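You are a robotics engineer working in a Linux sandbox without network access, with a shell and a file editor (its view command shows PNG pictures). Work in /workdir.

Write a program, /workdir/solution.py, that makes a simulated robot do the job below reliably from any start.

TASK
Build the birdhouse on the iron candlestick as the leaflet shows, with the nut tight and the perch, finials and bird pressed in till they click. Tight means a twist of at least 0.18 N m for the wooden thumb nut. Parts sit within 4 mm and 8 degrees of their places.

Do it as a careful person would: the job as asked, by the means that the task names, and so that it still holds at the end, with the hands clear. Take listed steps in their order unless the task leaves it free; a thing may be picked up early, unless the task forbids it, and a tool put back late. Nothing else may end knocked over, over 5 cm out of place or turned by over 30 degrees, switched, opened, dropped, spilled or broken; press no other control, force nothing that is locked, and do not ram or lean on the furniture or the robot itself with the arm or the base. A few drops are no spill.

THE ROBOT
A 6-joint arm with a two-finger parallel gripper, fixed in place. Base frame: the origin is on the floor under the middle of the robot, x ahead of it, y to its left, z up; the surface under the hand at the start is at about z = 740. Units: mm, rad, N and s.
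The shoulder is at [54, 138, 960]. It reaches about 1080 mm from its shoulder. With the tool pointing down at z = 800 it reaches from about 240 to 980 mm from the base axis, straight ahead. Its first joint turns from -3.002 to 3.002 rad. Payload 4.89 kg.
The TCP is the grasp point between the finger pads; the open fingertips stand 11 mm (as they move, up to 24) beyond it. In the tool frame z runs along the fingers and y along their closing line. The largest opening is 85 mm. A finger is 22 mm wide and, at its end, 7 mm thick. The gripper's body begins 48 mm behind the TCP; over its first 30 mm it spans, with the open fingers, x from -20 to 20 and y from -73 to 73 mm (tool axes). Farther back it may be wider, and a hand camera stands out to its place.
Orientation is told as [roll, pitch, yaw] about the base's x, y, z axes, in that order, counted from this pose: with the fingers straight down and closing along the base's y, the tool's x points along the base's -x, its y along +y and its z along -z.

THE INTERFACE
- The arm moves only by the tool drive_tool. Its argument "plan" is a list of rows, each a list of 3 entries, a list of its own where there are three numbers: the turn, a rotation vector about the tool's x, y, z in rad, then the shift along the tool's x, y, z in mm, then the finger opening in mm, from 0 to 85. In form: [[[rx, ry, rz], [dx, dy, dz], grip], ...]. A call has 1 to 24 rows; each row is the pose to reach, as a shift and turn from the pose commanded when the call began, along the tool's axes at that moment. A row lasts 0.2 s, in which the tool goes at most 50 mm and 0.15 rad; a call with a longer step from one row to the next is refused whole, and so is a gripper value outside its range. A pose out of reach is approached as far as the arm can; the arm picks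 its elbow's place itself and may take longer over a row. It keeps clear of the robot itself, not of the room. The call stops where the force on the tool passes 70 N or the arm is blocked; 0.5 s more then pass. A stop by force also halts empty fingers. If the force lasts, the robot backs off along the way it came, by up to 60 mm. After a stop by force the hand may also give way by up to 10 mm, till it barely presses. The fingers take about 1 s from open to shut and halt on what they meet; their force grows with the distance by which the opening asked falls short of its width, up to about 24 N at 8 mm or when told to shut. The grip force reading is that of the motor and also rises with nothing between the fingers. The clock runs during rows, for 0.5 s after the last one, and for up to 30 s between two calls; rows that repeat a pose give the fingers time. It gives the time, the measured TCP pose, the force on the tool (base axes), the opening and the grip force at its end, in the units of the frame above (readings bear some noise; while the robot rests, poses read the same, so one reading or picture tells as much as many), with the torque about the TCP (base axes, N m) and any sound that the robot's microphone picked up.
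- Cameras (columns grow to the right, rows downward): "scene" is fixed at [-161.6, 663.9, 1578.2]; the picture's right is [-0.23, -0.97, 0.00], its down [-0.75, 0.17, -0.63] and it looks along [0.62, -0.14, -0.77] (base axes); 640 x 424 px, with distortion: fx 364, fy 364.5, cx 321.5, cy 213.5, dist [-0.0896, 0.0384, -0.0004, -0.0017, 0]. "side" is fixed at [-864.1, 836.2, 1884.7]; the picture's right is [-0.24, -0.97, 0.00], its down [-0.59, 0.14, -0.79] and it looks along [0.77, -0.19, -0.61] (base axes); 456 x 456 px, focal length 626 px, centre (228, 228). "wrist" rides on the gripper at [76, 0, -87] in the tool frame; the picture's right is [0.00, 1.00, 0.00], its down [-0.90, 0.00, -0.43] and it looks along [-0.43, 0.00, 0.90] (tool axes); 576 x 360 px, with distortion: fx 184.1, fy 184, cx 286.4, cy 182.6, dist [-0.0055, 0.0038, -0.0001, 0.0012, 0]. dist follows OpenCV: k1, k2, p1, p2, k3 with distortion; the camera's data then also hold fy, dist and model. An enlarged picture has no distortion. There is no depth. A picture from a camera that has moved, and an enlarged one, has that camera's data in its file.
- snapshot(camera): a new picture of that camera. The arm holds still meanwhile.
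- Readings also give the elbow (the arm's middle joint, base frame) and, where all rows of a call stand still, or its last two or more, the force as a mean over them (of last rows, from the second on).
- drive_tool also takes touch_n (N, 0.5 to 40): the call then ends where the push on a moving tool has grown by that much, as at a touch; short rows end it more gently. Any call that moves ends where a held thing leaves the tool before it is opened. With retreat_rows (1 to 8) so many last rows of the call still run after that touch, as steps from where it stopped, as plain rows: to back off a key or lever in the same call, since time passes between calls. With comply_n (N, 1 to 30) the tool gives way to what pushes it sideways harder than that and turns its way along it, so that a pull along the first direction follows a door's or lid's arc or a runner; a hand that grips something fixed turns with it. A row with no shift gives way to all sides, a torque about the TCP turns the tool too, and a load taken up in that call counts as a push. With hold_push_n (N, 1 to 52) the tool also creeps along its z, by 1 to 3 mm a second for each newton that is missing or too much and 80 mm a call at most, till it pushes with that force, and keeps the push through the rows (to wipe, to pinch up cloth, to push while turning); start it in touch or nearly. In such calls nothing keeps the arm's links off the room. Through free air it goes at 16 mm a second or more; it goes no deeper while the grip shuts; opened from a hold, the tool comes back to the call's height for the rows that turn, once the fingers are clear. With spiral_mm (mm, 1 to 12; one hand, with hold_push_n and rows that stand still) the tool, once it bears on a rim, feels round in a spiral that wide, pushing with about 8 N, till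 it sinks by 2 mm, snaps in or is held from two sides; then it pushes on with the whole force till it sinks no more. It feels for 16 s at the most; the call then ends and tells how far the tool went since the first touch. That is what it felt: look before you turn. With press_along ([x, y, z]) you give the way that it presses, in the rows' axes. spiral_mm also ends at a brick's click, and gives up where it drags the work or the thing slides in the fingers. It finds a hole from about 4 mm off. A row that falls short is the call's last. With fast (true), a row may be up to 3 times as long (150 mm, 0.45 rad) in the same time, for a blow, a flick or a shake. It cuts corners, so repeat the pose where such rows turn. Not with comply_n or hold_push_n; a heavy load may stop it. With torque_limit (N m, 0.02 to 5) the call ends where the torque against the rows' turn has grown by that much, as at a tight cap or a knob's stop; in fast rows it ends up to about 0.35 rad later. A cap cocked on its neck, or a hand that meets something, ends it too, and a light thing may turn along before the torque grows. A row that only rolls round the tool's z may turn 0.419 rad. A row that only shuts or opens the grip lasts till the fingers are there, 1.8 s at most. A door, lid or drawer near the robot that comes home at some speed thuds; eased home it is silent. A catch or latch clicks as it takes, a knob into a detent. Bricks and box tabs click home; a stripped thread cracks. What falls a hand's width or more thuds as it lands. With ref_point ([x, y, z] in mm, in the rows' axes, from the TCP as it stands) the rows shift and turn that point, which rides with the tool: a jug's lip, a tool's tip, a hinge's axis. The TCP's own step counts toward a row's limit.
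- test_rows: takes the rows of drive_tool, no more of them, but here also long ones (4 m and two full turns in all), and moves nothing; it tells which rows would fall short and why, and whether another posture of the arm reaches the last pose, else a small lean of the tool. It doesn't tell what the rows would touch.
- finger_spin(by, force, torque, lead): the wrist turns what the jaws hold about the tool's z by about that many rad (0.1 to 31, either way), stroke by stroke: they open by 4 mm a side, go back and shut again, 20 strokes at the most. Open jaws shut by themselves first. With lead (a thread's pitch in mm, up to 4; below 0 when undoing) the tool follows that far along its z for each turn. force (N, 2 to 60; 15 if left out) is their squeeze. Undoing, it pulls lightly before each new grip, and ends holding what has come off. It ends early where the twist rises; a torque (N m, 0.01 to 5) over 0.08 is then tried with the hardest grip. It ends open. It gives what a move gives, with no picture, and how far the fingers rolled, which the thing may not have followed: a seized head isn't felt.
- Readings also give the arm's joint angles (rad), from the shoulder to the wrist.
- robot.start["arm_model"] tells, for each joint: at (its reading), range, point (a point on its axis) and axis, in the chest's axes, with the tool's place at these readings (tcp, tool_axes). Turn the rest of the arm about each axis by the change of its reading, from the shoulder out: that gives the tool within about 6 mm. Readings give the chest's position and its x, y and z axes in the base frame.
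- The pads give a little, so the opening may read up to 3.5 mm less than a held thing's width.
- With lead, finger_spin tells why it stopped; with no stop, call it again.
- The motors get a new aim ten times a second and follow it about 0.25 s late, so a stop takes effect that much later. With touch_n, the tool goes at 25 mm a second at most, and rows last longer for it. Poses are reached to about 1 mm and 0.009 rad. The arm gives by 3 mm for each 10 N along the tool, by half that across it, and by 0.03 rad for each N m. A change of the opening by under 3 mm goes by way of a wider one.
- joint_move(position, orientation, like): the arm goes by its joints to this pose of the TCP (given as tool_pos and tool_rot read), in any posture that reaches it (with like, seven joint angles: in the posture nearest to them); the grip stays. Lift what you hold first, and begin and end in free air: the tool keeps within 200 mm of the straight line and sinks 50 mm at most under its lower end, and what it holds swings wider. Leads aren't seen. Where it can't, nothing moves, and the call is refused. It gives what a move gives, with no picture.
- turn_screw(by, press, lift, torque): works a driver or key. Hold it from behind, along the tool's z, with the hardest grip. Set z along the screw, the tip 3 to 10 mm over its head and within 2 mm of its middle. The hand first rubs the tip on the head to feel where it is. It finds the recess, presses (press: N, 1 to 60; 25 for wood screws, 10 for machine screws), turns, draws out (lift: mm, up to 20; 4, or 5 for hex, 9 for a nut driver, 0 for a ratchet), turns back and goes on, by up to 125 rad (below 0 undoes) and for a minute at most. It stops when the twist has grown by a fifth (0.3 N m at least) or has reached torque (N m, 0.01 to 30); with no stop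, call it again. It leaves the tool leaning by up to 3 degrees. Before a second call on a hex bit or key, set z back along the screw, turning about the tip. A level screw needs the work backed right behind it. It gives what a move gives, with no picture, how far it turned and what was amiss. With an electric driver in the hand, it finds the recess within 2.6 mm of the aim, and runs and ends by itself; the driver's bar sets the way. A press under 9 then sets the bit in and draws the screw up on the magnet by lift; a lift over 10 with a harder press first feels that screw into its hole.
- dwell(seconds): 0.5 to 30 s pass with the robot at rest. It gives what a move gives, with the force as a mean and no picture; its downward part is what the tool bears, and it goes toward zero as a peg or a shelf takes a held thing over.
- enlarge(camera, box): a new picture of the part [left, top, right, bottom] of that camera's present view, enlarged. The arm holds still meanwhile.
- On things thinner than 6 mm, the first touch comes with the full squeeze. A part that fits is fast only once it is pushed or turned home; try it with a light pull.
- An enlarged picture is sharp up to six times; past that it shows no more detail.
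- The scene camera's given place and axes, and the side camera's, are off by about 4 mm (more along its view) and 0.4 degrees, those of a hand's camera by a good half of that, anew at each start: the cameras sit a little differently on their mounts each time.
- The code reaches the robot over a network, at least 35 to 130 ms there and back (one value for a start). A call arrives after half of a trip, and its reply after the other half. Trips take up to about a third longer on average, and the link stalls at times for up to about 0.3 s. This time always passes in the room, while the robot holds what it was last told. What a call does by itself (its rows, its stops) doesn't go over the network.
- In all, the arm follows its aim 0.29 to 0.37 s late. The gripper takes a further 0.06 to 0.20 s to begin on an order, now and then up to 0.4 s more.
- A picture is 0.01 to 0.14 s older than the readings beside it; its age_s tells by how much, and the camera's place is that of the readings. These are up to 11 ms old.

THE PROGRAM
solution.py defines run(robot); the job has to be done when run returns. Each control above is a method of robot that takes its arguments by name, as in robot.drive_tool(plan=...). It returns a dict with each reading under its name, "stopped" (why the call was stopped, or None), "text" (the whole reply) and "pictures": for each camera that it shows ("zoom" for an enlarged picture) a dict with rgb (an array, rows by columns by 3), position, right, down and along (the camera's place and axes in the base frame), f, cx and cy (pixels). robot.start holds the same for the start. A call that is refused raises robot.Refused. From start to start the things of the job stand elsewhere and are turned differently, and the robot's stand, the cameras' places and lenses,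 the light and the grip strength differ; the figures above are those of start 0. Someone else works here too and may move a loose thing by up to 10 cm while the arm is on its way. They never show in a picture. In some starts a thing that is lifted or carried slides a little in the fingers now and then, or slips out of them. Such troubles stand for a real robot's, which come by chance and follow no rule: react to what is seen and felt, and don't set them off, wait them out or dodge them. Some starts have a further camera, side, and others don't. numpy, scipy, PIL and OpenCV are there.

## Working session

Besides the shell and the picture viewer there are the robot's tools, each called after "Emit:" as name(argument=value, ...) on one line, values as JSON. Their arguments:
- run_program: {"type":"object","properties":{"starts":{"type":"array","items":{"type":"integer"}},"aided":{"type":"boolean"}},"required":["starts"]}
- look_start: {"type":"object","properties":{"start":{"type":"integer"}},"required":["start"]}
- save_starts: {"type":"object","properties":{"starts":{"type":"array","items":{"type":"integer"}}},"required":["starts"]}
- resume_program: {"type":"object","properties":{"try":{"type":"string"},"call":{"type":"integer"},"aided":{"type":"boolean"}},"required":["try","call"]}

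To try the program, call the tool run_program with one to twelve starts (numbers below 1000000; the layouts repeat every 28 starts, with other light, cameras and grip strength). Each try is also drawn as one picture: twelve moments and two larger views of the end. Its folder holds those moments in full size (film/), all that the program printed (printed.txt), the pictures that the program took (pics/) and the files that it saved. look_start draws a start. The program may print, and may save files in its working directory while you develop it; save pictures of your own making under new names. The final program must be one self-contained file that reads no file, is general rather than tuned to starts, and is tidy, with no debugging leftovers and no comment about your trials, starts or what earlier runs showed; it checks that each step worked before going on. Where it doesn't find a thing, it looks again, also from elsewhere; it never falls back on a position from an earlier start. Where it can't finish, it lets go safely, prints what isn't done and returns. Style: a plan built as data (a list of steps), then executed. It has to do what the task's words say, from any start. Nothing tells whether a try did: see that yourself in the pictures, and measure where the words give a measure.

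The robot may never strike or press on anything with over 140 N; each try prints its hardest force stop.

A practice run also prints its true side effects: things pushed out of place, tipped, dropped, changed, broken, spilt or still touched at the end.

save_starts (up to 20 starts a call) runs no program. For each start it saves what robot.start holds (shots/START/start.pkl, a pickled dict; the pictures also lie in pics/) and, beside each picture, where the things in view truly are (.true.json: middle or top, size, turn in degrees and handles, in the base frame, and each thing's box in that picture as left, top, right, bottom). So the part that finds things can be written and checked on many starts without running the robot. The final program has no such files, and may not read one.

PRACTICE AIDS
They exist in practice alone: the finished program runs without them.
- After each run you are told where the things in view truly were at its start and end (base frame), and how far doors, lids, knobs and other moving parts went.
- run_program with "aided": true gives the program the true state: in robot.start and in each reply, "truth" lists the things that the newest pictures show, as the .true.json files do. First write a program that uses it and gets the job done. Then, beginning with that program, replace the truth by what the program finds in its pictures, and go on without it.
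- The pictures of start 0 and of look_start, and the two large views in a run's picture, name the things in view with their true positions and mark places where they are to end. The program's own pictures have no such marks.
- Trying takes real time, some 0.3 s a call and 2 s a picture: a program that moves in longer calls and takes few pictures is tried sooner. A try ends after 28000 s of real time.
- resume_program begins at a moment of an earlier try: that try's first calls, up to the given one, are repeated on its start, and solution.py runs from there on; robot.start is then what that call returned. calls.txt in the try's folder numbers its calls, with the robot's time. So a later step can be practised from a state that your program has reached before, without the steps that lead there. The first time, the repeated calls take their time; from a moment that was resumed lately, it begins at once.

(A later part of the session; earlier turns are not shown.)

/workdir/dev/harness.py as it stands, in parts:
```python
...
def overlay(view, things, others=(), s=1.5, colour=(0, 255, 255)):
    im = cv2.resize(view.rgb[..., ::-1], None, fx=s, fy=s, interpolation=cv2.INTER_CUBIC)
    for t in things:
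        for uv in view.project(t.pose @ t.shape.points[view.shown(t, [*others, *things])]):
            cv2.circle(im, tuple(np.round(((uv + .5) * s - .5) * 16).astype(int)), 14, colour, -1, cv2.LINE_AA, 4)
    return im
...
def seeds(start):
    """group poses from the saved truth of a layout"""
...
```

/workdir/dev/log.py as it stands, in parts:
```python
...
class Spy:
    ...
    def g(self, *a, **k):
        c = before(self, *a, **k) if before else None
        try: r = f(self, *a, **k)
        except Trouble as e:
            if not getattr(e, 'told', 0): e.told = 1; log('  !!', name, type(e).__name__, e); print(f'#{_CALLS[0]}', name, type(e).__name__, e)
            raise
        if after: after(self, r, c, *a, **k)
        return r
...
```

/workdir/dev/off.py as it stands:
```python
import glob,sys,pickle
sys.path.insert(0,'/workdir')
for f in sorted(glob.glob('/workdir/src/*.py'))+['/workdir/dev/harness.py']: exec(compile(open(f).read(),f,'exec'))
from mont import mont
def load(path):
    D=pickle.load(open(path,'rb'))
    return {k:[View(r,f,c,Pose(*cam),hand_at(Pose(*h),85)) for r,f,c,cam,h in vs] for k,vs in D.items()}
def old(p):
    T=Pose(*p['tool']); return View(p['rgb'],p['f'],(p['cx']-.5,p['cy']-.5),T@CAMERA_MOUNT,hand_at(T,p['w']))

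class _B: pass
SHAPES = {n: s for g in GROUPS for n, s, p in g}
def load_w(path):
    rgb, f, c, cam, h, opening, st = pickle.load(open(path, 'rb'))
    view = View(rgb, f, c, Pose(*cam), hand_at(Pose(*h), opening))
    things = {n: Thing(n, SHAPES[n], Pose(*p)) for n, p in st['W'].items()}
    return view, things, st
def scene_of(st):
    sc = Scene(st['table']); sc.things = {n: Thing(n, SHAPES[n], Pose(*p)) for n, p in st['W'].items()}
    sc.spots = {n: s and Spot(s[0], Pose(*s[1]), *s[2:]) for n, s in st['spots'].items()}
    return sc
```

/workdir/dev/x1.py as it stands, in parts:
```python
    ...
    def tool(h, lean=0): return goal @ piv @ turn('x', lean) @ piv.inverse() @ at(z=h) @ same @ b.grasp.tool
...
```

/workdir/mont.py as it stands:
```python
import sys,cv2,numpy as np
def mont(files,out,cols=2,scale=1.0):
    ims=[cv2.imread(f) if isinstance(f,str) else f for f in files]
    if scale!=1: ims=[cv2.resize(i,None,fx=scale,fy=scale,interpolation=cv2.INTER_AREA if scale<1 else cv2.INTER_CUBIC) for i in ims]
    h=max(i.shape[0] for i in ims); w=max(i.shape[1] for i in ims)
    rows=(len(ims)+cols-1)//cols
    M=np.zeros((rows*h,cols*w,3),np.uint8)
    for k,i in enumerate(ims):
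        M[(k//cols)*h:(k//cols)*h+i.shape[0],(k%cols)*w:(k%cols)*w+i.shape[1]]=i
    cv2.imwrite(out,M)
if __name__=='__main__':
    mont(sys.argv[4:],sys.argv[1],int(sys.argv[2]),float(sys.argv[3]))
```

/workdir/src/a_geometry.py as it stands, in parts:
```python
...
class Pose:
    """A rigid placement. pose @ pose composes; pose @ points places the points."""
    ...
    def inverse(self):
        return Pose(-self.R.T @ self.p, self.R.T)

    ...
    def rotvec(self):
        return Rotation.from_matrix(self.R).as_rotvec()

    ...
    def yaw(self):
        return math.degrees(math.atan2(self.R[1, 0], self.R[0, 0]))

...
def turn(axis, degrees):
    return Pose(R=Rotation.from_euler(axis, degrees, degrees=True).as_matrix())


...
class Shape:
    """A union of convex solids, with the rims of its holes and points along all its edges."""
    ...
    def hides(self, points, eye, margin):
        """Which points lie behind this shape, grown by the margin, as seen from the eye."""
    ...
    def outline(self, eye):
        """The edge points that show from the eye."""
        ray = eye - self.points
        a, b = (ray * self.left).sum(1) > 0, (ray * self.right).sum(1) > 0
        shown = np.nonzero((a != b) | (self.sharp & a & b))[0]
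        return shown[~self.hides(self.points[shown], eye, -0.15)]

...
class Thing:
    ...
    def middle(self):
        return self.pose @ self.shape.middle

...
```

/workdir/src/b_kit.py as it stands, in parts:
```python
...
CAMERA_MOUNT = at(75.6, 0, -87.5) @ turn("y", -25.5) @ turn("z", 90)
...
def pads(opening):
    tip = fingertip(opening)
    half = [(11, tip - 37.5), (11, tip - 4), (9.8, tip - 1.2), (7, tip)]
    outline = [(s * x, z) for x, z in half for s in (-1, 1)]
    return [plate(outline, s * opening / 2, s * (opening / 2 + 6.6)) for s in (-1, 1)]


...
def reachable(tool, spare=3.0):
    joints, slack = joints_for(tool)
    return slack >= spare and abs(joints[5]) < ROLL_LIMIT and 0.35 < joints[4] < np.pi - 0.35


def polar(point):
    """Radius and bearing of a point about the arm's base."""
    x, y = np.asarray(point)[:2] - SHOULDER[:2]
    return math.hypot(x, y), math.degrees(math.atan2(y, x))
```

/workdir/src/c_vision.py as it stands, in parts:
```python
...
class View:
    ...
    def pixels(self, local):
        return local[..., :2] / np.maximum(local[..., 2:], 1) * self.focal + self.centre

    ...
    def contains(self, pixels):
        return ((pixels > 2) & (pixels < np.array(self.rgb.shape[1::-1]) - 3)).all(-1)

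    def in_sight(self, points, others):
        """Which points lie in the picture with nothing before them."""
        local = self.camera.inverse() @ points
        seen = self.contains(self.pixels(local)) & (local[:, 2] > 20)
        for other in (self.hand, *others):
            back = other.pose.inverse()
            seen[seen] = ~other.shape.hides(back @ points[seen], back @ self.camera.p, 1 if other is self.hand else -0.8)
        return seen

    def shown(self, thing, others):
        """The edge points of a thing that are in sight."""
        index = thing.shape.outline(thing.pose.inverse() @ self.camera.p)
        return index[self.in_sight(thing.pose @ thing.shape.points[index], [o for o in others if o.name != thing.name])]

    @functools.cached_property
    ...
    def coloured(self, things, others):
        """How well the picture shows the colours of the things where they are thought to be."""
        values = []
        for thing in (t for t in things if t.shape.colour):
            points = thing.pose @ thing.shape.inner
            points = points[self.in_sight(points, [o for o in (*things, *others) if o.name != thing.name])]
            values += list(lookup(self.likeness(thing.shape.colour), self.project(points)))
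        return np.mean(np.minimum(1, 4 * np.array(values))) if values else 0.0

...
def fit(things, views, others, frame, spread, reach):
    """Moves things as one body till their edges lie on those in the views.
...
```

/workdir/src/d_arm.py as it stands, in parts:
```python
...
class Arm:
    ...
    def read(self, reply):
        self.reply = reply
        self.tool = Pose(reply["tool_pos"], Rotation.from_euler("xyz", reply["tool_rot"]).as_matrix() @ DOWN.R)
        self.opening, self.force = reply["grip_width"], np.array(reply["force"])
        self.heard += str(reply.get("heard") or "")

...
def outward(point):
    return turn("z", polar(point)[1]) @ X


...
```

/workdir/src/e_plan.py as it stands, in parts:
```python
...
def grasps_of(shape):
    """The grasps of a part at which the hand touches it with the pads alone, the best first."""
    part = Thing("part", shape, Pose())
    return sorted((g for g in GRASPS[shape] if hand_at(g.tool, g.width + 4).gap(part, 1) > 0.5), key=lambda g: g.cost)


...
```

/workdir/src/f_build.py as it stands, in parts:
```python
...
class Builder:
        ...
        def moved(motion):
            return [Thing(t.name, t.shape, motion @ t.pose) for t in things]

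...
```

```bash
cd /workdir; awk '/STEP 7 /,/STEP 9 /' runs/019_start1/log.txt | grep -v "inspect" | cut -c1-150 | sed 's/stopped in row/SR/; s/: the force on the tool.*//' | sed -n 8,75p; awk '/STEP 0 /,/STEP 1 /' runs/019_start2/log.txt | cut -c1-150 | sed 's/stopped in row/SR/; s/: the force on the tool.*//' | tail -32
```

```text
  v61 pick picket 1 ok 0.95 | 0.1 -0.1 -0.0 / 0.2 -0.0 -0.0
    #277 t564.2 drive 1  p[669.9, 228.0, 791.0] F[1.3, 0.0, 0.0] w14.1   
    #278 t565.9 drive 5  p[669.6, 227.9, 813.6] F[-0.5, 0.3, 0.3] w14.1   
    #279 t568.1 drive 7  p[669.2, 227.8, 974.8] F[0.0, 0.4, -1.4] w14.1   
    #280 t571.1 drive 11  p[658.9, 542.4, 974.1] F[0.5, 0.6, -0.6] w14.1   
  v63 locate candlestick ok 0.55 | -0.3 0.1 -0.1 / 0.0 -0.0 0.2
    #285 t574.9 drive 1  p[660.6, 542.1, 974.2] F[0.2, 0.1, -0.7] w14.1   
    #286 t576.4 drive 4  p[660.7, 542.5, 884.4] F[-0.5, 0.1, -0.2] w14.1   
  v65 refine candlestick ok 0.56 | 0.0 -0.3 0.4 / -0.0 0.0 -0.1
  lined up for floor
    #291 t580.1 drive 2  p[659.8, 542.7, 874.4] F[-0.7, 0.3, 0.4] w14.1   
    #292 t582.1 drive 9 {'touch_n': 6} p[659.8, 543.0, 867.8] F[0.3, 1.4, 0.7] w14.1 SR 7
    #293 t583.2 drive 2  p[659.8, 541.9, 875.5] F[0.0, -0.5, -0.2] w14.1   
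    #296 t585.4 drive 1  p[659.6, 542.3, 874.3] F[0.3, -0.4, 1.2] w14.1   
    #297 t587.4 drive 9 {'touch_n': 6} p[659.8, 542.9, 868.0] F[-0.6, 0.2, 0.0] w14.1 SR 7
    #298 t588.5 drive 2  p[660.8, 542.0, 875.5] F[0.0, -1.7, 0.0] w14.1   
    #301 t590.6 drive 1  p[662.0, 542.1, 874.3] F[-0.4, -0.8, -0.3] w14.1   
    #302 t592.6 drive 9 {'touch_n': 6} p[660.7, 543.8, 867.2] F[-0.1, 0.4, -0.9] w14.1 SR 7
    #303 t593.8 drive 2  p[661.7, 542.7, 876.3] F[-1.4, 0.1, -0.2] w14.1   
    #306 t595.9 drive 1  p[659.6, 541.1, 874.1] F[0.8, -0.6, 0.4] w14.1   
    #307 t597.8 drive 8 {'touch_n': 6} p[659.4, 542.8, 868.2] F[0.4, 1.0, 1.2] w14.1 SR 7
    #308 t598.9 drive 2  p[659.4, 541.4, 874.8] F[-0.4, 0.2, -0.1] w14.1   
    #311 t601.0 drive 1  p[659.3, 542.4, 873.7] F[-0.2, -0.7, 0.5] w14.1   
    #312 t603.0 drive 8 {'touch_n': 6} p[660.1, 543.3, 867.3] F[-0.9, 0.9, -0.2] w14.1 SR 7
    #313 t604.2 drive 2  p[660.2, 542.7, 874.9] F[0.0, 0.1, 0.1] w14.1   
    #316 t606.4 drive 1  p[660.3, 540.6, 875.0] F[0.5, -0.5, -1.0] w14.1   
    #317 t608.2 drive 9 {'touch_n': 6} p[660.4, 541.3, 870.2] F[0.8, -0.1, 0.6] w14.1 SR 6
    #318 t609.1 drive 1  p[660.5, 541.3, 875.1] F[0.2, 0.1, -1.0] w14.1   
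    #321 t611.2 drive 1  p[662.8, 543.3, 874.2] F[0.3, -0.6, 0.2] w14.1   
    #322 t613.0 drive 8 {'touch_n': 6} p[662.3, 543.1, 868.9] F[-1.1, -1.0, 0.1] w14.1 SR 6
    #323 t614.1 drive 2  p[663.2, 543.4, 874.8] F[0.7, -0.1, 0.3] w14.1   
    #326 t616.2 drive 1  p[658.4, 541.9, 874.8] F[-0.1, -1.0, 0.3] w14.1   
    #327 t618.2 drive 9 {'touch_n': 6} p[658.4, 542.0, 868.7] F[2.7, 0.1, 1.6] w14.1 SR 7
    #328 t619.3 drive 2  p[658.2, 541.9, 875.6] F[0.2, 0.3, -0.7] w14.1   
    #331 t621.4 drive 1  p[659.6, 545.0, 874.3] F[0.2, 0.6, -0.3] w14.1   
    #332 t623.8 drive 8 {'touch_n': 6} p[660.1, 544.3, 861.0] F[0.3, -2.5, 4.1] w14.1   
  left 0.3 1.3 0.5 / -0.1 -0.0 0.0
    #333 t625.3 drive 1  p[660.1, 544.3, 861.1] F[0.2, 0.5, -0.4] w20.7   
    #334 t627.0 drive 5  p[670.9, 499.5, 895.0] F[-0.7, 0.0, 0.2] w20.7   
  v74 check picket 1 ok 0.93 | 0.3 0.8 0.2 / -0.4 0.3 0.2
  check True 1.1 0.5
STEP 8 call 336
PICK picket 4 -> floor cost 3.6 off 25 lean 0 w6 play 0 real 925
    #337 t631.4 drive 3  p[672.0, 499.7, 954.8] F[-0.4, 0.2, 0.0] w22.1   
    #338 t634.7 drive 13  p[691.1, 229.2, 955.6] F[-0.1, -1.3, -0.1] w22.1   
    #339 t636.3 drive 4  p[690.6, 229.6, 858.6] F[1.0, 0.0, -0.3] w22.1   
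  v75 locate picket rack ok 0.69 | 0.4 -0.1 -0.0 / 0.0 0.0 0.0
    #342 t639.0 drive 4  p[703.5, 213.0, 817.0] F[0.3, 0.5, 1.3] w22.1   
    #343 t640.6 drive 4 {'touch_n': 6} p[708.8, 206.3, 800.0] F[0.2, -0.2, 0.1] w22.1   
  v76 pick picket 4 ok 0.92 | 0.0 -0.2 -0.0 / -0.4 -0.1 -0.3
    #346 t642.7 drive 1  p[708.7, 206.5, 800.0] F[0.1, -0.7, -0.2] w22.1   
    #347 t644.0 drive 1  p[708.7, 206.5, 800.0] F[-0.2, -0.3, 0.4] w5.6   
    #348 t645.8 drive 5  p[708.7, 207.6, 823.2] F[0.8, 0.6, 0.3] w5.6   
    #349 t648.0 drive 7  p[708.6, 207.8, 985.0] F[0.8, -0.5, 0.4] w5.6   
    #350 t652.4 drive 18  p[612.3, 546.6, 985.2] F[-0.9, 0.9, 0.0] w5.6   
  v78 locate candlestick ok 0.55 | 0.1 0.0 0.4 / -0.0 -0.1 0.0
    #355 t656.2 drive 1  p[611.6, 546.8, 985.3] F[0.3, -1.1, 0.3] w5.6   
    #356 t657.8 drive 4  p[610.9, 546.6, 896.0] F[0.3, -0.4, -0.2] w5.6   
  v80 refine candlestick ok 0.53 | 0.0 0.6 -0.1 / 0.0 -0.1 0.0
  lined up for floor
    #361 t661.5 drive 2  p[609.8, 547.7, 885.1] F[-0.2, 0.2, -0.3] w5.6   
    #362 t663.6 drive 9 {'touch_n': 6} p[610.8, 547.9, 879.0] F[1.7, 0.4, 0.5] w5.6 SR 7
    #363 t664.7 drive 2  p[610.2, 547.6, 885.0] F[0.2, -0.3, 0.1] w5.6   
    #366 t666.9 drive 1  p[609.3, 547.6, 883.8] F[-0.2, -0.1, -0.3] w5.6   
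    #367 t668.7 drive 8 {'touch_n': 6} p[610.5, 548.8, 879.2] F[0.2, 0.6, 0.2] w5.6 SR 6
    #368 t669.8 drive 2  p[609.5, 547.7, 885.7] F[-0.7, 0.0, 0.6] w5.6   
    #371 t671.9 drive 1  p[610.5, 547.9, 884.9] F[0.3, -0.3, 0.1] w5.6   
    #372 t674.0 drive 9 {'touch_n': 6} p[611.2, 549.0, 877.5] F[2.5, 1.4, -1.8] w5.6 SR 8
    #44 t70.8 drive 4  p[580.2, 533.8, 930.7] F[0.1, 0.1, -1.4] w40.1   
    #45 t71.8 drive 2  p[581.1, 533.6, 886.0] F[-0.4, -0.7, -2.3] w40.1   
  v5 inspect floor ok 0.72 0.64 | 0.0 0.1 -0.0 / -0.0 0.0 -0.0
  lined up for candlestick
    #48 t74.3 drive 2  p[580.4, 534.2, 875.7] F[-0.4, -0.2, -1.3] w40.1   
    #49 t77.1 drive 14 {'touch_n': 6} p[580.4, 533.9, 859.4] F[-0.5, -1.0, -1.6] w40.1 SR 11
    #50 t78.4 drive 3  p[580.3, 534.5, 876.7] F[0.4, -0.2, -0.4] w40.1   
  v6 inspect floor ok 0.73 0.65 | 0.0 -0.0 -0.0 / -0.0 0.0 -0.0
    #53 t80.6 drive 1  p[581.2, 534.3, 875.9] F[1.2, -0.6, -1.3] w40.1   
    #54 t83.4 drive 14 {'touch_n': 6} p[580.4, 533.5, 859.9] F[-0.8, -0.1, 0.3] w40.1 SR 11
    #55 t84.7 drive 3  p[580.7, 533.3, 876.9] F[0.2, 0.4, -1.3] w40.1   
  v7 inspect floor ok 0.74 0.66 | 0.0 0.0 0.0 / 0.0 0.0 -0.0
    #58 t86.9 drive 1  p[581.7, 533.3, 876.3] F[-0.5, -0.3, -1.0] w40.1   
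    #59 t89.8 drive 14 {'touch_n': 6} p[581.5, 532.8, 860.2] F[0.0, -0.2, -2.2] w40.1 SR 12
    #60 t91.1 drive 3  p[581.7, 533.1, 876.9] F[0.8, 0.0, -2.0] w40.1   
  v8 inspect floor ok 0.64 0.55 | -0.1 0.2 -0.0 / 0.1 0.0 0.0
    #63 t93.3 drive 1  p[579.5, 535.0, 875.6] F[-1.0, -0.5, -1.2] w40.1   
    #64 t95.9 drive 13 {'touch_n': 6} p[580.0, 534.7, 859.9] F[-0.1, 0.0, -1.8] w40.1 SR 10
    #65 t97.2 drive 3  p[579.9, 534.5, 876.8] F[0.1, -0.2, -1.7] w40.1   
  v9 inspect floor ok 0.64 0.55 | 0.0 0.0 0.1 / 0.1 -0.0 -0.0
    #68 t99.4 drive 1  p[581.5, 534.7, 875.8] F[-0.5, 0.0, -1.8] w40.1   
    #69 t102.3 drive 14 {'touch_n': 6} p[581.6, 534.4, 860.1] F[-0.4, 0.0, -0.2] w40.1 SR 11
    #70 t103.6 drive 3  p[581.5, 534.2, 876.2] F[-0.5, -0.2, -2.0] w40.1   
  v10 inspect floor ok 0.65 0.56 | 0.0 0.1 0.7 / 0.6 0.1 -0.0
    #73 t105.8 drive 1  p[579.5, 533.2, 875.9] F[0.6, -0.6, -1.3] w40.1   
    #74 t109.3 drive 14 {'touch_n': 6} p[579.7, 533.2, 851.6] F[2.6, 0.4, 1.5] w40.1   
  left 0.1 -1.0 0.0 / 0.2 -0.2 -0.1
    #75 t110.4 drive 1  p[579.8, 533.6, 850.1] F[0.4, -0.1, 0.7] w47.2   
    #76 t112.1 drive 5  p[580.3, 533.9, 910.1] F[-0.1, 0.9, 0.8] w47.2   
  v11 check floor ok 0.69 | 0.3 -0.7 0.5 / -0.2 0.1 -0.3
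  check True 1.0 0.3
STEP 1 call 78
```

```bash
cd /workdir; grep -vE "^    #" runs/019_start8/log.txt | cut -c1-150 | head -60; ls runs/019_start8/v*
```

```text
  v0 search floor ok 0.00 0.65 0.35 0.50 0.24 0.27 0.18 | 337.4 658.8 -0.5 / -0.3 -0.5 139.0
  v0 search candlestick ok 0.00 0.70 0.70 0.70 0.70 0.33 0.32 | 618.3 688.0 -1.6 / 0.0 -0.2 127.3
  v0 search roof ok 0.00 0.77 0.79 0.51 0.30 0.33 0.24 | 653.8 460.3 -2.7 / -0.7 -0.5 -125.2
  v0 search gable rack ok 0.00 0.83 0.53 0.22 0.26 0.20 0.18 | 408.0 894.8 1.1 / 0.1 -0.1 -49.2
  v0 search wall rack ok 0.00 0.84 0.84 0.00 0.00 0.22 0.12 | 816.4 531.3 -0.7 / -0.3 -0.1 122.0
  v0 search leaflet ok 0.00 0.34 0.35 0.90 0.35 0.27 0.29 | 795.1 694.4 2.5 / -0.0 -0.0 -41.5
  v0 search picket rack ok 0.00 0.79 0.45 0.48 0.42 0.34 0.45 | 755.8 320.9 1.6 / 0.4 -0.0 144.2
  v0 search tray ok 0.00 0.67 0.20 0.21 0.21 0.17 0.15 | 211.2 816.7 -1.5 / 0.1 0.1 -28.8
  v0 search nut ok 0.00 0.80 0.81 0.81 0.79 0.79 0.78 | 539.1 388.4 -0.1 / 0.0 0.0 -85.1
  v0 calibrate candlestick ok 0.71 | -0.1 -1.7 0.0 / -0.0 -0.0 0.3
  v0 calibrate roof ok 0.76 | -1.7 0.5 -0.1 / -0.0 -0.0 0.3
  v0 calibrate gable rack ok 0.77 | -1.9 3.2 0.2 / 0.0 0.0 0.3
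  v0 calibrate wall rack ok 0.82 | 0.2 -3.1 0.0 / -0.0 0.0 0.2
  v0 calibrate leaflet ok 0.74 | 0.2 -1.2 -0.0 / -0.0 0.0 0.2
  v0 calibrate picket rack ok 0.78 | -2.4 -3.4 0.1 / -0.0 -0.0 0.1
  v0 calibrate tray ok 0.66 | 1.1 0.3 0.0 / 0.0 0.0 0.3
  v0 calibrate nut ok 0.79 | -0.6 2.5 -0.0 / -0.0 0.0 0.3
  mount -2.5 -0.2 -1.2 / -0.3 0.2 -0.1 table 741.4
STEP 0 call 26
PICK floor -> candlestick cost 1.2 off 0 lean -0 w16 play 0 real 85
  v1 locate floor ok 0.66 | -0.3 -0.3 0.3 / 0.0 -0.0 0.1
  v2 pick floor ok 0.68 | -0.6 -0.3 0.3 / 0.4 -0.1 -0.0
  v3 inspect floor ok 0.84 0.72 | -0.1 -0.6 -0.2 / -0.3 0.2 0.3
  v4 locate candlestick FAIL 0.33 | 0.0 0.0 0.0 / 0.0 0.0 0.0
  v5 search candlestick ok 0.40 0.28 0.24 0.14 0.22 0.17 0.10 | -0.8 -1.2 -0.0 / -0.0 0.0 -0.3
  v6 inspect floor ok 0.82 0.75 | -0.1 -0.0 -0.1 / -0.1 -0.2 -0.0
  lined up for candlestick
  v7 inspect floor ok 0.83 0.75 | 0.0 -0.0 0.2 / 0.1 -0.0 -0.0
  v8 inspect floor ok 0.83 0.75 | 0.2 0.1 0.7 / 0.6 -0.2 -0.1
  v9 inspect floor ok 0.83 0.76 | -0.0 0.1 0.6 / 0.5 -0.0 0.0
  v10 inspect floor ok 0.83 0.76 | 0.0 0.1 0.4 / 0.2 -0.0 -0.0
  v11 inspect floor ok 0.81 0.73 | 0.0 -0.0 0.1 / 0.1 -0.0 0.0
  v12 inspect floor ok 0.82 0.74 | -0.0 0.1 0.2 / 0.2 -0.0 -0.0
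  v13 inspect floor ok 0.81 0.73 | 0.0 0.0 0.0 / -0.0 -0.0 0.0
  v14 inspect floor ok 0.81 0.73 | -0.0 0.0 0.1 / 0.0 0.0 -0.0
  v15 inspect floor ok 0.79 0.72 | 0.1 0.0 -0.0 / -0.1 -0.0 -0.0
  v16 inspect floor ok 0.81 0.74 | 0.1 -0.0 0.2 / 0.1 -0.0 -0.1
  !! insert Trouble the floor does not go in
  v17 inspect floor ok 0.76 0.68 | -0.1 0.1 -0.1 / -0.1 0.0 0.1
  v18 inspect floor ok 0.77 0.73 | 0.1 0.0 0.0 / -0.1 -0.0 0.0
  lined up for None
  left -0.5 0.5 1.2 / 0.2 -0.2 -0.3
  v19 check floor ok 0.72 | -0.3 0.5 0.4 / 0.3 -0.2 -0.2
  check True 0.6 0.4
PICK floor -> candlestick cost 0.0 off 0 lean -0 w40 play 0 real 295
  v20 locate floor ok 0.70 | 0.6 0.1 0.3 / 0.0 0.1 -0.1
  v21 pick floor ok 0.71 | 0.5 -0.4 0.1 / 0.2 0.4 0.1
  v22 inspect floor ok 0.75 0.69 | 0.3 -0.1 0.0 / -0.1 -0.4 0.1
  v23 locate candlestick ok 0.83 | 4.3 -2.4 -0.2 / 0.2 0.0 -0.1
  v24 inspect floor ok 0.80 0.73 | 0.1 -0.0 -0.0 / -0.0 0.0 0.0
  lined up for candlestick
  v25 inspect floor ok 0.80 0.69 | 0.0 0.1 0.3 / 0.3 0.1 0.0
  v26 inspect floor ok 0.78 0.67 | 0.1 -0.1 0.3 / 0.2 0.0 0.0
  v27 inspect floor ok 0.78 0.70 | 0.1 0.0 0.0 / 0.0 0.2 0.1
  v28 inspect floor ok 0.76 0.68 | -0.0 0.0 0.1 / 0.1 0.1 0.0
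  v29 inspect floor ok 0.78 0.70 | 0.0 0.1 0.8 / 0.7 0.0 -0.0
  left -0.0 -0.8 1.3 / 0.5 -0.1 -0.2
  v30 check floor ok 0.73 | -0.3 -0.4 1.2 / 0.1 0.2 -0.1
  check True 1.3 0.2
STEP 1 call 168
runs/019_start8/v001_locate_floor.jpg
runs/019_start8/v002_pick_floor.jpg
runs/019_start8/v003_inspect_floor.jpg
runs/019_start8/v004_locate_candlestick_FAIL.jpg
runs/019_start8/v005_search_candlestick.jpg
runs/019_start8/v006_inspect_floor.jpg
runs/019_start8/v007_inspect_floor.jpg
runs/019_start8/v008_inspect_floor.jpg
runs/019_start8/v009_inspect_floor.jpg
runs/019_start8/v010_inspect_floor.jpg
runs/019_start8/v011_inspect_floor.jpg
runs/019_start8/v012_inspect_floor.jpg
runs/019_start8/v013_inspect_floor.jpg
runs/019_start8/v014_inspect_floor.jpg
runs/019_start8/v015_inspect_floor.jpg
runs/019_start8/v016_inspect_floor.jpg
runs/019_start8/v017_inspect_floor.jpg
runs/019_start8/v018_inspect_floor.jpg
runs/019_start8/v019_check_floor.jpg
runs/019_start8/v020_locate_floor.jpg
runs/019_start8/v021_pick_floor.jpg
runs/019_start8/v022_inspect_floor.jpg
runs/019_start8/v023_locate_candlestick.jpg
runs/019_start8/v024_inspect_floor.jpg
runs/019_start8/v025_inspect_floor.jpg
runs/019_start8/v026_inspect_floor.jpg
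runs/019_start8/v027_inspect_floor.jpg
runs/019_start8/v028_inspect_floor.jpg
runs/019_start8/v029_inspect_floor.jpg
runs/019_start8/v030_check_floor.jpg
runs/019_start8/v031_locate_nut.jpg
runs/019_start8/v032_pick_nut.jpg
runs/019_start8/v033_inspect_nut.jpg
runs/019_start8/v034_locate_candlestick.jpg
runs/019_start8/v035_inspect_nut.jpg
runs/019_start8/v036_refine_candlestick.jpg
```

```bash
cd /workdir; cat > dev/q4.py <<'EOF'
exec(open('dev/off.py').read())
for run in sys.argv[1:]:
    s=int(run.split('start')[1]); T=seeds(s)
    f=sorted(glob.glob(f'runs/{run}/step00*'))[0]; st=pickle.load(open(f,'rb'))
    m=CAMERA_MOUNT.inverse()@Pose(*st['mount'])
    print(run,'mount',m.p,np.degrees(m.rotvec()),'table %.1f'%st['table'])
    print('   ',' '.join(f"{n[:6]} {(Pose(*st['W'][n])@T[n].shape.middle-T[n].middle())[:2].round(1)}" for n in ('floor','candlestick','nut','roof','gable rack','wall rack','picket rack','tray') if n in T))
    for f in sorted(glob.glob(f'runs/{run}/step0[1-4]*')):
        st=pickle.load(open(f,'rb')); print('      cand',(Pose(*st['W']['candlestick']).p-T['candlestick'].pose.p).round(1),end='')
    print()
EOF
python3 dev/q4.py 019_start1 019_start2 019_start3 019_start5 019_start6 019_start7 019_start8; python3 mont.py pics/m.png 2 0.75 runs/019_start8/v005* runs/019_start8/v023* runs/019_start8/v007* runs/019_start8/v025*
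```

```text
019_start1 mount [ 0.91  1.19 -2.48] [-0.23 -0.04  0.02] table 740.5
    floor [ 0.4 -0.2] candle [ 0.6 -0.7] nut [ 0.5 -1.3] roof [0.5 0.1] gable  [-0.5 -0.2] wall r [ 0.  -0.4] picket [ 0.7 -0.4] tray [-0.6 -0.7]
      cand [ 0.1 -0.5 -0. ]      cand [ 0.8 -0.6  0.3]      cand [-0.3 -0.4 -0.1]      cand [ 0.7 -1.4  0.2]
019_start2 mount [-0.32  0.15  0.29] [ 0.16  0.09 -0.12] table 740.3
    floor [-0.   0.2] candle [1.  0.2] nut [ 0.6 -0.2] roof [0.2 0.2] gable  [ 0.4 -0. ] wall r [ 0.  -0.2] picket [ 1.  -0.2] tray [-0.9 -0.3]
      cand [ 0.2 -0.5 -0.3]      cand [ 0.2 -0.3 -0.2]      cand [ 0.1 -0.2 -0.6]      cand [ 0.3 -0.  -0.3]
019_start3 mount [ 0.1   2.56 -0.76] [-0.1   0.11 -0.15] table 739.6
    floor [ 0.  -0.2] candle [-0.6  1.5] nut [-0.7  1.1] roof [-0.5  0.5] gable  [-1.2  1.4] wall r [-1.   0.7] picket [-0.7  0.7] tray [-2.1  1.7]
      cand [-0.4  0.6 -0.9]      cand [-0.5  1.  -1. ]      cand [-1.8  0.5 -1.2]      cand [-1.6  0.5 -1.1]
019_start5 mount [ 1.64 -1.14 -3.02] [-0.   -0.31  0.22] table 738.9
    floor [-0.5 -0.7] candle [ 2.1 -0.4] nut [1.6 0.6] roof [ 0.2 -1.7] gable  [2.6 0.3] wall r [5.9 0.7] picket [3.8 2.3] tray [2.1 2.9]
      cand [-0.   0.2 -1.7]
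019_start6 mount [ 0.17  1.16 -3.76] [-0.08  0.1  -0.07] table 739.7
    floor [-0.5 -0. ] candle [ 0.7 -0.6] nut [ 0.1 -0.2] roof [ 0.8 -0.2] gable  [-0.7 -0.7] wall r [-0.1 -0.4] picket [ 1.  -0.6] tray [-0.6 -1.7]
      cand [ 0.4 -0.4 -0.7]      cand [ 0.7 -0.5 -0.6]      cand [ 0.7 -1.2 -1.1]
019_start7 mount [ 1.14  0.98 -4.31] [-0.05 -0.16  0.1 ] table 740.0
    floor [-0.5 -0. ] candle [0.2 1. ] nut [ 1.4 -1.6] roof [-0.3  0.8] gable  [0.4 1.5] wall r [-324.7  350.6] picket [-0.4  0.2] tray [-0.6  2.1]
      cand [ 0.6 -0.1 -0.5]      cand [ 0.2 -0.1 -0.6]
019_start8 mount [-2.52 -0.23 -1.24] [-0.3   0.17 -0.05] table 741.4
    floor [-0.2 -0.6] candle [0.7 4.9] nut [1.5 2.3] roof [2.2 3.5] gable  [-1.9  4.9] wall r [2.4 5.1] picket [2.3 3.9] tray [-2.  2.]
      cand [-0.   0.   0.8]
```

View /workdir/pics/m.png

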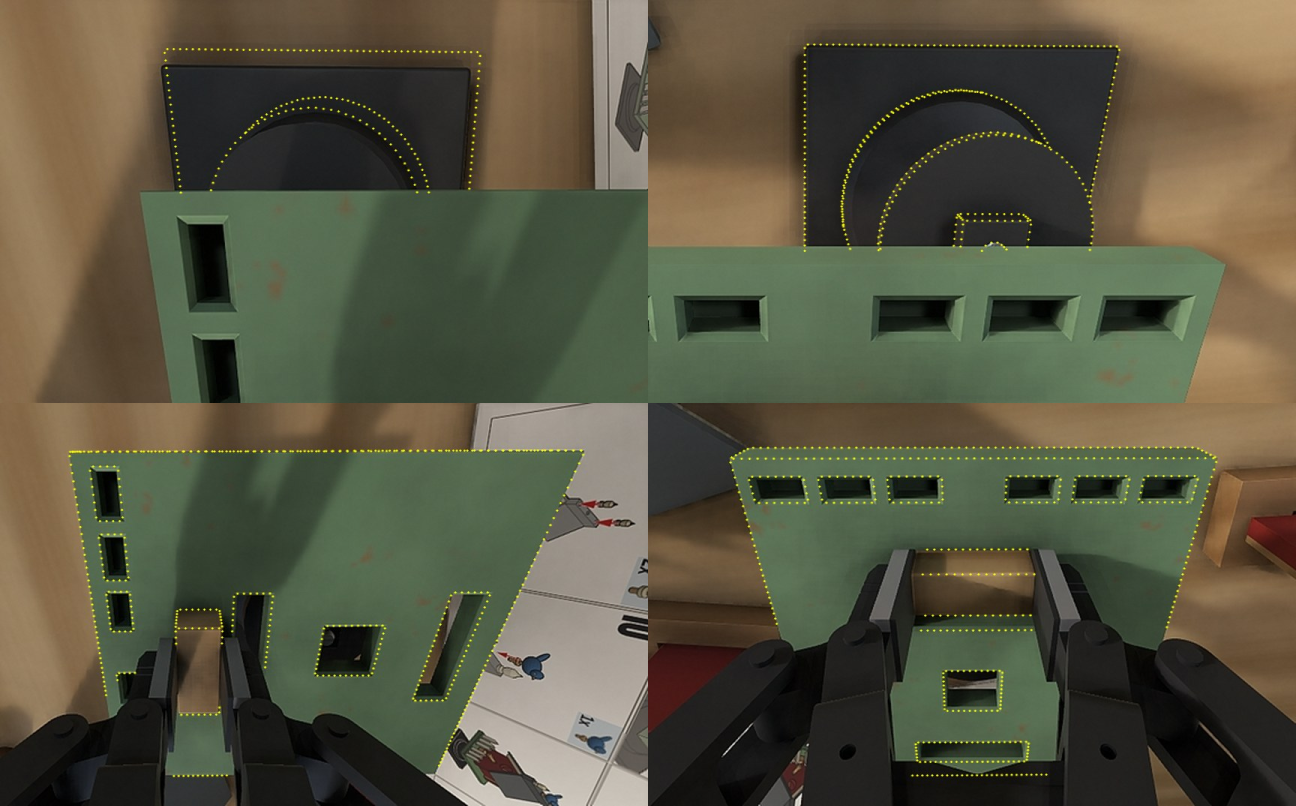

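```bash
cd /workdir; cat dev/p1.py; cat > dev/q5.py <<'EOF'
exec(open('dev/off.py').read())
for s in range(14):
    T=seeds(s); o=f'{s:2d} '
    for n in ('back gable','front gable','wall 1','wall 2'):
        t=T[n]; r,az=polar(t.pose.p); rel=(t.pose.yaw()-az+90+180)%360-180
        need=[]
        for deep in (True,False):
            for d in range(0,200,5):
                rack=T['gable rack' if 'gable' in n else 'wall rack']
                P=t.pose.moved(-d*outward(rack.pose.p))
                gs=[g for g in grasps_of(t.shape) if g.width<20 and (not g.shallow or (not deep and abs(g.tool.R[1,2])<math.sin(math.radians(15.5))))]
                if any(reachable((P@turn('x',l)@g.tool).moved(Z*15)) and (P@g.tool).p[2]>T['gable rack'].pose.p[2]+60 for g in gs for l in ((0,) if g.shallow else (-3,0,3))): break
            need.append(d)
        o+=f'| {n[:6]} r{r:.0f} rel{rel:.0f} {need} '
    print(o)
EOF
timeout 500 python3 -u dev/q5.py; python3 mont.py pics/m.png 1 0.7 runs/019_start7/survey.jpg
```

```text
exec(open('/workdir/dev/off.py').read())
def desc(m):
    g=m.grasp; z=g.tool.R[:,2]; y=g.tool.R[:,1]
    return '%.1f off%.0f lean%.0f w%.0f play%.0f'%(m.cost,math.degrees(math.acos(-z[2])),math.degrees(math.asin(y[2])),g.width,m.stance.lean.angle())
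def fresh(s):
    S=Scene(740.4); S.things=seeds(s); Builder.face_robot(None,S.things['candlestick'])
    S.area = np.array([t.middle()[:2] for t in S.things.values() if t.name not in HOMES and t.name != 'leaflet']); return S
def chain(S, t, st, out, always=False):
    for k in range(6):
        try: m=S.next_move(t,st.spot)
        except Trouble: out.append(t.name+' NONE'); break
        if always or m.cost>3 or m.spot is not st.spot: out.append(f'{t.name}{"" if m.spot is st.spot else " via "+(m.spot.base or str(m.spot.pose.R[2].round(1)))}: '+desc(m))
        t.pose=S.pose_of(m.spot); S.spots[t.name]=m.spot
        if m.spot is st.spot: break
    t.pose=S.pose_of(st.spot); S.spots[t.name]=st.spot
if __name__ == '__main__':
  for name, sh in SHAPES.items():
    if sh in GRASPS and name[-1] not in '23456': print(name, len(GRASPS[sh]), len(grasps_of(sh)), [tuple(r.R[2].round(1).tolist()) for r in rests(sh)])
  for s in map(int,sys.argv[1:]):
    S=fresh(s); done=set(); out=[]; t0=_time.time()
    for st in PLAN:
        t=min([t for t in S.things.values() if t.shape is st.shape and t.name not in done],key=lambda t:polar(t.pose.p)[0])
        chain(S, t, st, out); done.add(t.name)
    print(s,'t%.0f'%(_time.time()-t0),' | '.join(out),flush=True)
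 0 | back g r850 rel-35 [0, 0] | front  r777 rel-26 [0, 0] | wall 1 r753 rel5 [0, 0] | wall 2 r771 rel14 [0, 0] 
 1 | back g r992 rel-7 [55, 5] | front  r984 rel1 [60, 15] | wall 1 r904 rel22 [0, 0] | wall 2 r950 rel28 [0, 0] 
 2 | back g r909 rel-19 [0, 0] | front  r873 rel-10 [0, 0] | wall 1 r845 rel13 [0, 0] | wall 2 r876 rel20 [0, 0] 
 3 | back g r970 rel-2 [45, 0] | front  r976 rel7 [40, 0] | wall 1 r815 rel-7 [0, 0] | wall 2 r808 rel0 [0, 0] 
 4 | back g r909 rel-27 [0, 0] | front  r853 rel-19 [0, 0] | wall 1 r813 rel14 [0, 0] | wall 2 r846 rel21 [0, 0] 
 5 | back g r981 rel-26 [0, 0] | front  r927 rel-18 [0, 0] | wall 1 r905 rel2 [0, 0] | wall 2 r914 rel8 [0, 0] 
 6 | back g r987 rel13 [35, 0] | front  r1029 rel21 [45, 15] | wall 1 r901 rel3 [0, 0] | wall 2 r913 rel10 [0, 0] 
 7 | back g r1027 rel-19 [45, 10] | front  r990 rel-11 [45, 0] | wall 1 r898 rel1 [0, 0] | wall 2 r907 rel8 [0, 0] 
 8 | back g r995 rel-31 [0, 0] | front  r929 rel-24 [0, 0] | wall 1 r927 rel-6 [0, 0] | wall 2 r921 rel0 [0, 0] 
 9 | back g r1026 rel-31 [0, 0] | front  r960 rel-24 [0, 0] | wall 1 r855 rel16 [0, 0] | wall 2 r890 rel22 [0, 0] 
10 | back g r950 rel-6 [20, 0] | front  r946 rel3 [20, 0] | wall 1 r895 rel6 [0, 0] | wall 2 r912 rel12 [0, 0] 
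11 | back g r959 rel-36 [0, 0] | front  r881 rel-29 [0, 0] | wall 1 r842 rel-0 [0, 0] | wall 2 r849 rel7 [0, 0] 
12 | back g r902 rel-16 [0, 0] | front  r874 rel-7 [0, 0] | wall 1 r806 rel11 [0, 0] | wall 2 r834 rel18 [0, 0] 
13 | back g r985 rel-34 [0, 0] | front  r911 rel-27 [0, 0] | wall 1 r894 rel1 [0, 0] | wall 2 r901 rel7 [0, 0] 
```

View /workdir/pics/m.png

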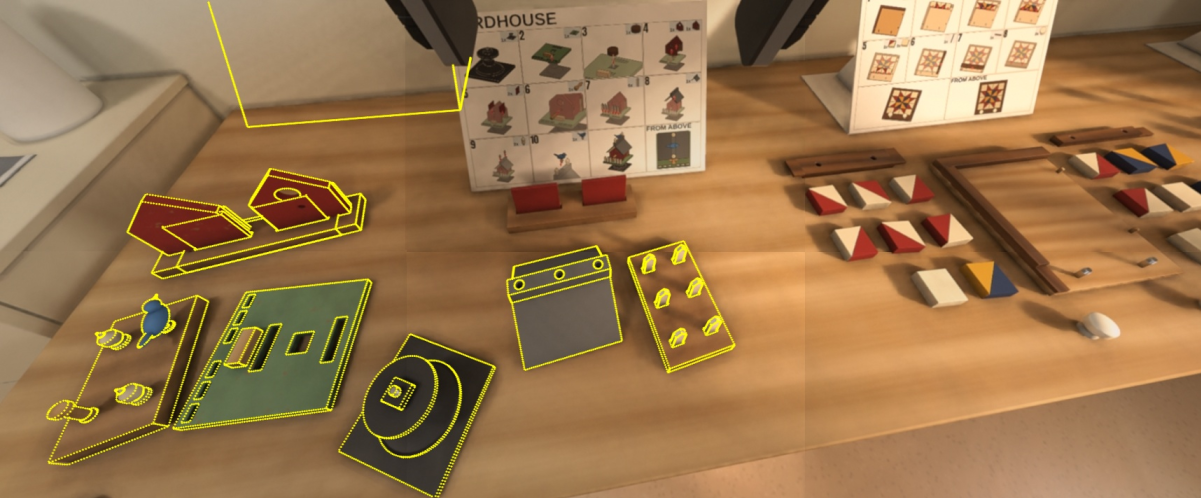

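```bash
cd /workdir; python3 - <<'EOF'
import re
p='src/c_vision.py'; s=open(p).read()
s=s.replace('''    def in_sight(self, points, others):
        """Which points lie in the picture with nothing before them."""
        local = self.camera.inverse() @ points
        seen = self.contains(self.pixels(local)) & (local[:, 2] > 20)
        for other in (self.hand, *others):
            back = other.pose.inverse()
            seen[seen] = ~other.shape.hides(back @ points[seen], back @ self.camera.p, 1 if other is self.hand else -0.8)
        return seen

    def shown(self, thing, others):
        """The edge points of a thing that are in sight."""
        index = thing.shape.outline(thing.pose.inverse() @ self.camera.p)
        return index[self.in_sight(thing.pose @ thing.shape.points[index], [o for o in others if o.name != thing.name])]
''','''    def in_sight(self, points, others, owner=None):
        """Which points lie in the picture with nothing before them but the thing that they belong to."""
        local = self.camera.inverse() @ points
        seen = self.contains(self.pixels(local)) & (local[:, 2] > 20)
        for other in (self.hand, *others):
            if other.name != owner:
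                back, margin = other.pose.inverse(), 1 if other is self.hand and owner != "fingers" else -0.8
                seen[seen] = ~other.shape.hides(back @ points[seen], back @ self.camera.p, margin)
        return seen

    def shown(self, thing, others):
        """The edge points of a thing that are in sight."""
        index = thing.shape.outline(thing.pose.inverse() @ self.camera.p)
        return index[self.in_sight(thing.pose @ thing.shape.points[index], others, thing.name)]
''')
s=s.replace('''            points = points[self.in_sight(points, [o for o in (*things, *others) if o.name != thing.name])]
''','''            points = points[self.in_sight(points, [*things, *others], thing.name)]
''')
open(p,'w').write(s)
EOF
cat > dev/q6.py <<'EOF'
exec(open('dev/off.py').read())
ims=[]
for run in sys.argv[1:]:
    print(run)
    n=0
    for f in sorted(glob.glob(f'runs/{run}/w0*.pkl'))[4:24]:
        view,T,st=load_w(f); op=pickle.load(open(f,'rb'))[5]
        fing=Thing('fingers',Shape(pads(op)),view.hand.pose)
        k=len(view.shown(fing,[]))
        if k<70 or view.focal<500: continue
        old=len(view.shown(Thing('x',fing.shape,fing.pose),[]))
        m,q=fit([fing],[view],[T[st['held']]] if st['held'] else [],fing.pose,(3,3,3,.1,.1,.1),3)
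        d=fing.pose.inverse()@m@fing.pose
        print('  ',f[-9:],'op',op,'f %.0f'%view.focal,k,old,'q %.2f'%q,d.p)
        n+=1
        if n==2: cv2.imwrite(f'pics/f_{run}.jpg',overlay(view,[fing]))
        if n==4: break
EOF
timeout 500 python3 -u dev/q6.py 019_start1 019_start2 019_start5 019_start6 019_start7 019_start8; python3 mont.py pics/m.png 3 0.55 pics/f_019*
```

```text
019_start1
   w0085.pkl op 50.5 f 755 115 0 q 0.82 [-0.01 -0.28 -0.41]
   w0091.pkl op 34.0 f 688 122 0 q 0.76 [-0.2   0.44 -0.1 ]
   w0097.pkl op 34.0 f 689 122 0 q 0.79 [-0.24  0.45 -0.14]
019_start2
   w0086.pkl op 50.4 f 742 114 0 q 0.85 [-0.15 -0.03 -0.12]
   w0092.pkl op 33.7 f 677 120 0 q 0.86 [-1.85 -0.04  2.31]
   w0098.pkl op 33.7 f 676 120 0 q 0.90 [-1.8  -0.01  2.25]
019_start5
   w0093.pkl op 50.5 f 762 115 0 q 0.90 [1.48 0.58 0.57]
   w0099.pkl op 33.6 f 691 122 0 q 0.81 [ 1.89 -0.1  -0.21]
   w0105.pkl op 33.6 f 692 123 0 q 0.84 [ 1.98 -0.11  0.05]
019_start6
   w0106.pkl op 50.3 f 762 117 0 q 0.85 [-0.12  0.03  0.14]
   w0114.pkl op 33.6 f 697 124 0 q 0.81 [-2.36 -0.01  3.68]
019_start7
   w0105.pkl op 50.4 f 765 113 0 q 0.91 [-0.02  0.19 -0.  ]
   w0112.pkl op 33.6 f 700 122 0 q 0.87 [-1.63  0.18  2.24]
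   w0118.pkl op 33.6 f 701 124 0 q 0.84 [-1.73  0.18  2.26]
019_start8
```

View /workdir/pics/m.png

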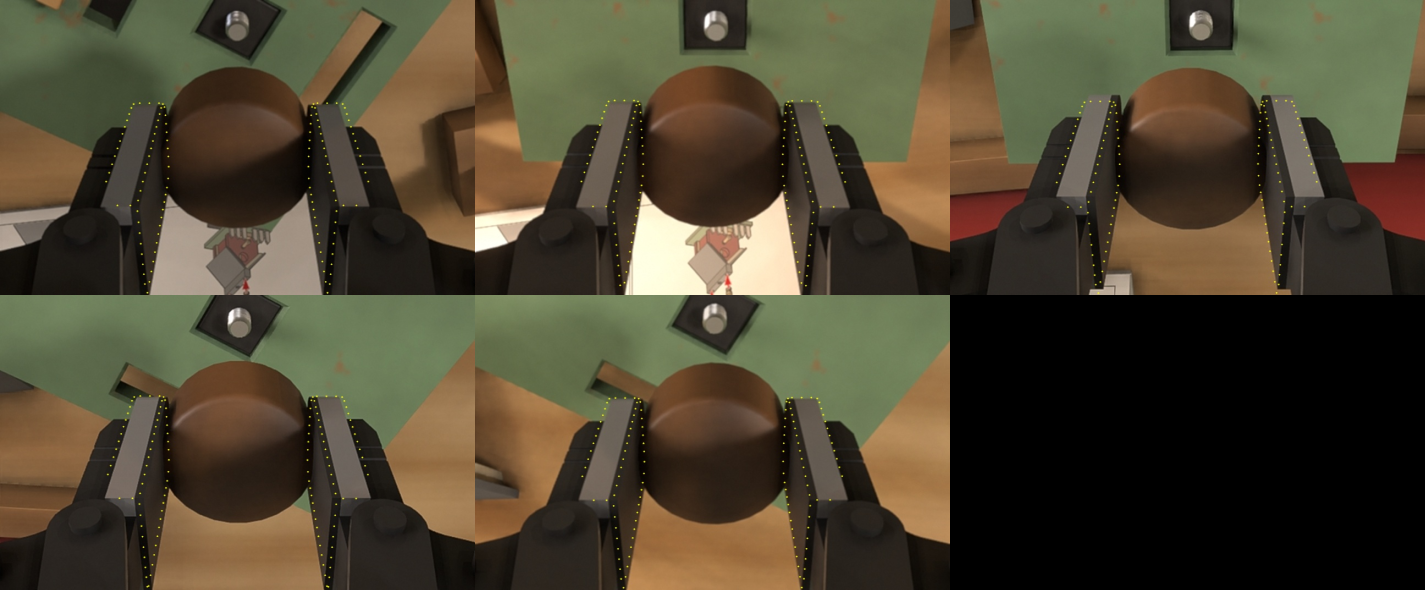

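```bash
cd /workdir; for s in 1 2 3 5 6 7 8; do echo "== $s"; grep -B1 -E "finge" runs/019_start$s/log.txt | cut -c1-200 | sed "s/{'by'.*25}//; s/{'touch_n': 4}//"; done; cat runs/019_start*/log.txt | grep -E " check " | grep "  v" | awk '{k=$3; if ($4=="gable") k="gable"; for(i=4;i<=NF;i++) if($i=="ok"||$i=="FAIL"){a[k]=a[k]" "$(i+1)}} END{for(k in a) print k, a[k]}'
```

```text
== 1
    #101 t160.7 drive 4  p[611.4, 649.5, 860.9] F[0.3, 0.6, 0.9] w34.0 stopped in row 4: the force on the tool changed by as much a  
    #102 t229.1 finge 0  p[611.4, 649.4, 858.0] F[-1.2, 0.0, -0.8] w50.5   
    #103 t294.8 finge 0  p[611.2, 648.9, 855.4] F[0.2, -0.2, 0.0] w50.5   
    #104 t320.8 finge 0  p[611.5, 649.0, 855.4] F[-0.2, -0.1, -0.3] w49.9 the twist at the wrist rose to the torque asked for  
== 2
    #102 t140.2 drive 4  p[632.9, 569.4, 861.3] F[-0.8, -0.5, -0.5] w33.7 stopped in row 4: the force on the tool changed by as much a  
    #103 t208.7 finge 0  p[633.2, 569.8, 858.4] F[0.1, -1.1, 0.1] w50.0   
    #104 t274.7 finge 0  p[632.7, 569.0, 856.1] F[0.1, -0.3, -0.7] w50.0   
    #105 t310.3 finge 0  p[633.1, 569.8, 855.3] F[-0.1, -0.8, -0.3] w49.3 the twist at the wrist rose to the torque asked for  
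== 3
    #78 t112.4 drive 5  p[468.9, 623.4, 860.6] F[0.3, 0.2, 0.3] w33.6 stopped in row 5: the force on the tool changed by as much a  
    #79 t181.9 finge 0  p[469.0, 624.0, 857.7] F[0.3, 0.4, 0.4] w49.8   
    #80 t247.9 finge 0  p[469.1, 623.7, 856.0] F[-0.1, 0.8, 0.2] w49.2   
    #81 t275.2 finge 0  p[469.2, 623.3, 856.3] F[0.0, -0.2, -0.1] w49.2 the twist at the wrist rose to the torque asked for  
== 5
    #109 t155.0 drive 5  p[474.3, 667.7, 859.6] F[0.3, 0.5, 0.3] w33.6 stopped in row 5: the force on the tool changed by as much a  
    #110 t223.2 finge 0  p[474.9, 669.0, 858.3] F[0.2, 0.4, 0.3] w50.3   
    #111 t289.6 finge 0  p[475.1, 669.7, 857.0] F[0.7, 0.0, -0.1] w50.3   
    #112 t325.5 finge 0  p[474.9, 669.5, 856.8] F[0.7, 0.3, -0.6] w49.6 the twist at the wrist rose to the torque asked for  
== 6
    #124 t166.8 drive 5  p[577.0, 506.5, 860.1] F[0.2, 0.6, 0.8] w33.6 stopped in row 5: the force on the tool changed by as much a  
    #125 t235.7 finge 0  p[577.3, 506.7, 858.0] F[-0.1, 0.0, 0.1] w49.0   
    #126 t301.5 finge 0  p[577.2, 506.8, 855.5] F[-0.3, 0.3, 1.1] w49.0   
    #127 t329.1 finge 0  p[576.8, 507.1, 855.1] F[-0.7, -0.3, 0.7] w49.0 the twist at the wrist rose to the torque asked for  
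== 7
    #122 t168.8 drive 4  p[433.2, 551.4, 860.6] F[-0.3, 0.6, 0.3] w33.2 stopped in row 4: the force on the tool changed by as much a  
    #123 t238.1 finge 0  p[433.1, 551.3, 857.1] F[-1.1, -0.5, -0.1] w49.9   
    #124 t305.3 finge 0  p[432.7, 551.0, 855.0] F[-0.4, 0.1, 0.2] w49.9   
    #125 t341.4 finge 0  p[432.6, 550.8, 855.0] F[0.8, 0.5, -1.2] w48.7 the twist at the wrist rose to the torque asked for  
== 8
    #195 t260.0 drive 4  p[617.6, 683.1, 862.1] F[-0.9, 0.1, -0.1] w33.5 stopped in row 4: the force on the tool changed by as much a  
    #196 t328.2 finge 0  p[618.3, 682.9, 858.8] F[1.2, -1.0, -1.2] w50.0   
    #197 t394.4 finge 0  p[618.2, 683.3, 857.6] F[-0.4, 0.1, -0.2] w49.3   
    #198 t431.9 finge 0  p[618.3, 683.4, 857.8] F[0.2, -0.7, 0.3] w49.3 the twist at the wrist rose to the torque asked for  
finial  0.73 0.84
gable  0.83 0.79 0.88 0.87 0.77 0.82 0.85
picket  0.93 0.98 0.88 0.89 0.97 0.97 0.41 0.89 0.16
nut  0.85 0.84 0.90 0.79 0.86
bird  0.84
perch  0.72 0.95
wall  0.96 0.88 0.47 0.48 0.45 0.75
roof  0.77
floor  0.69 0.69 0.72 0.66 0.61 0.75 0.72 0.73
```

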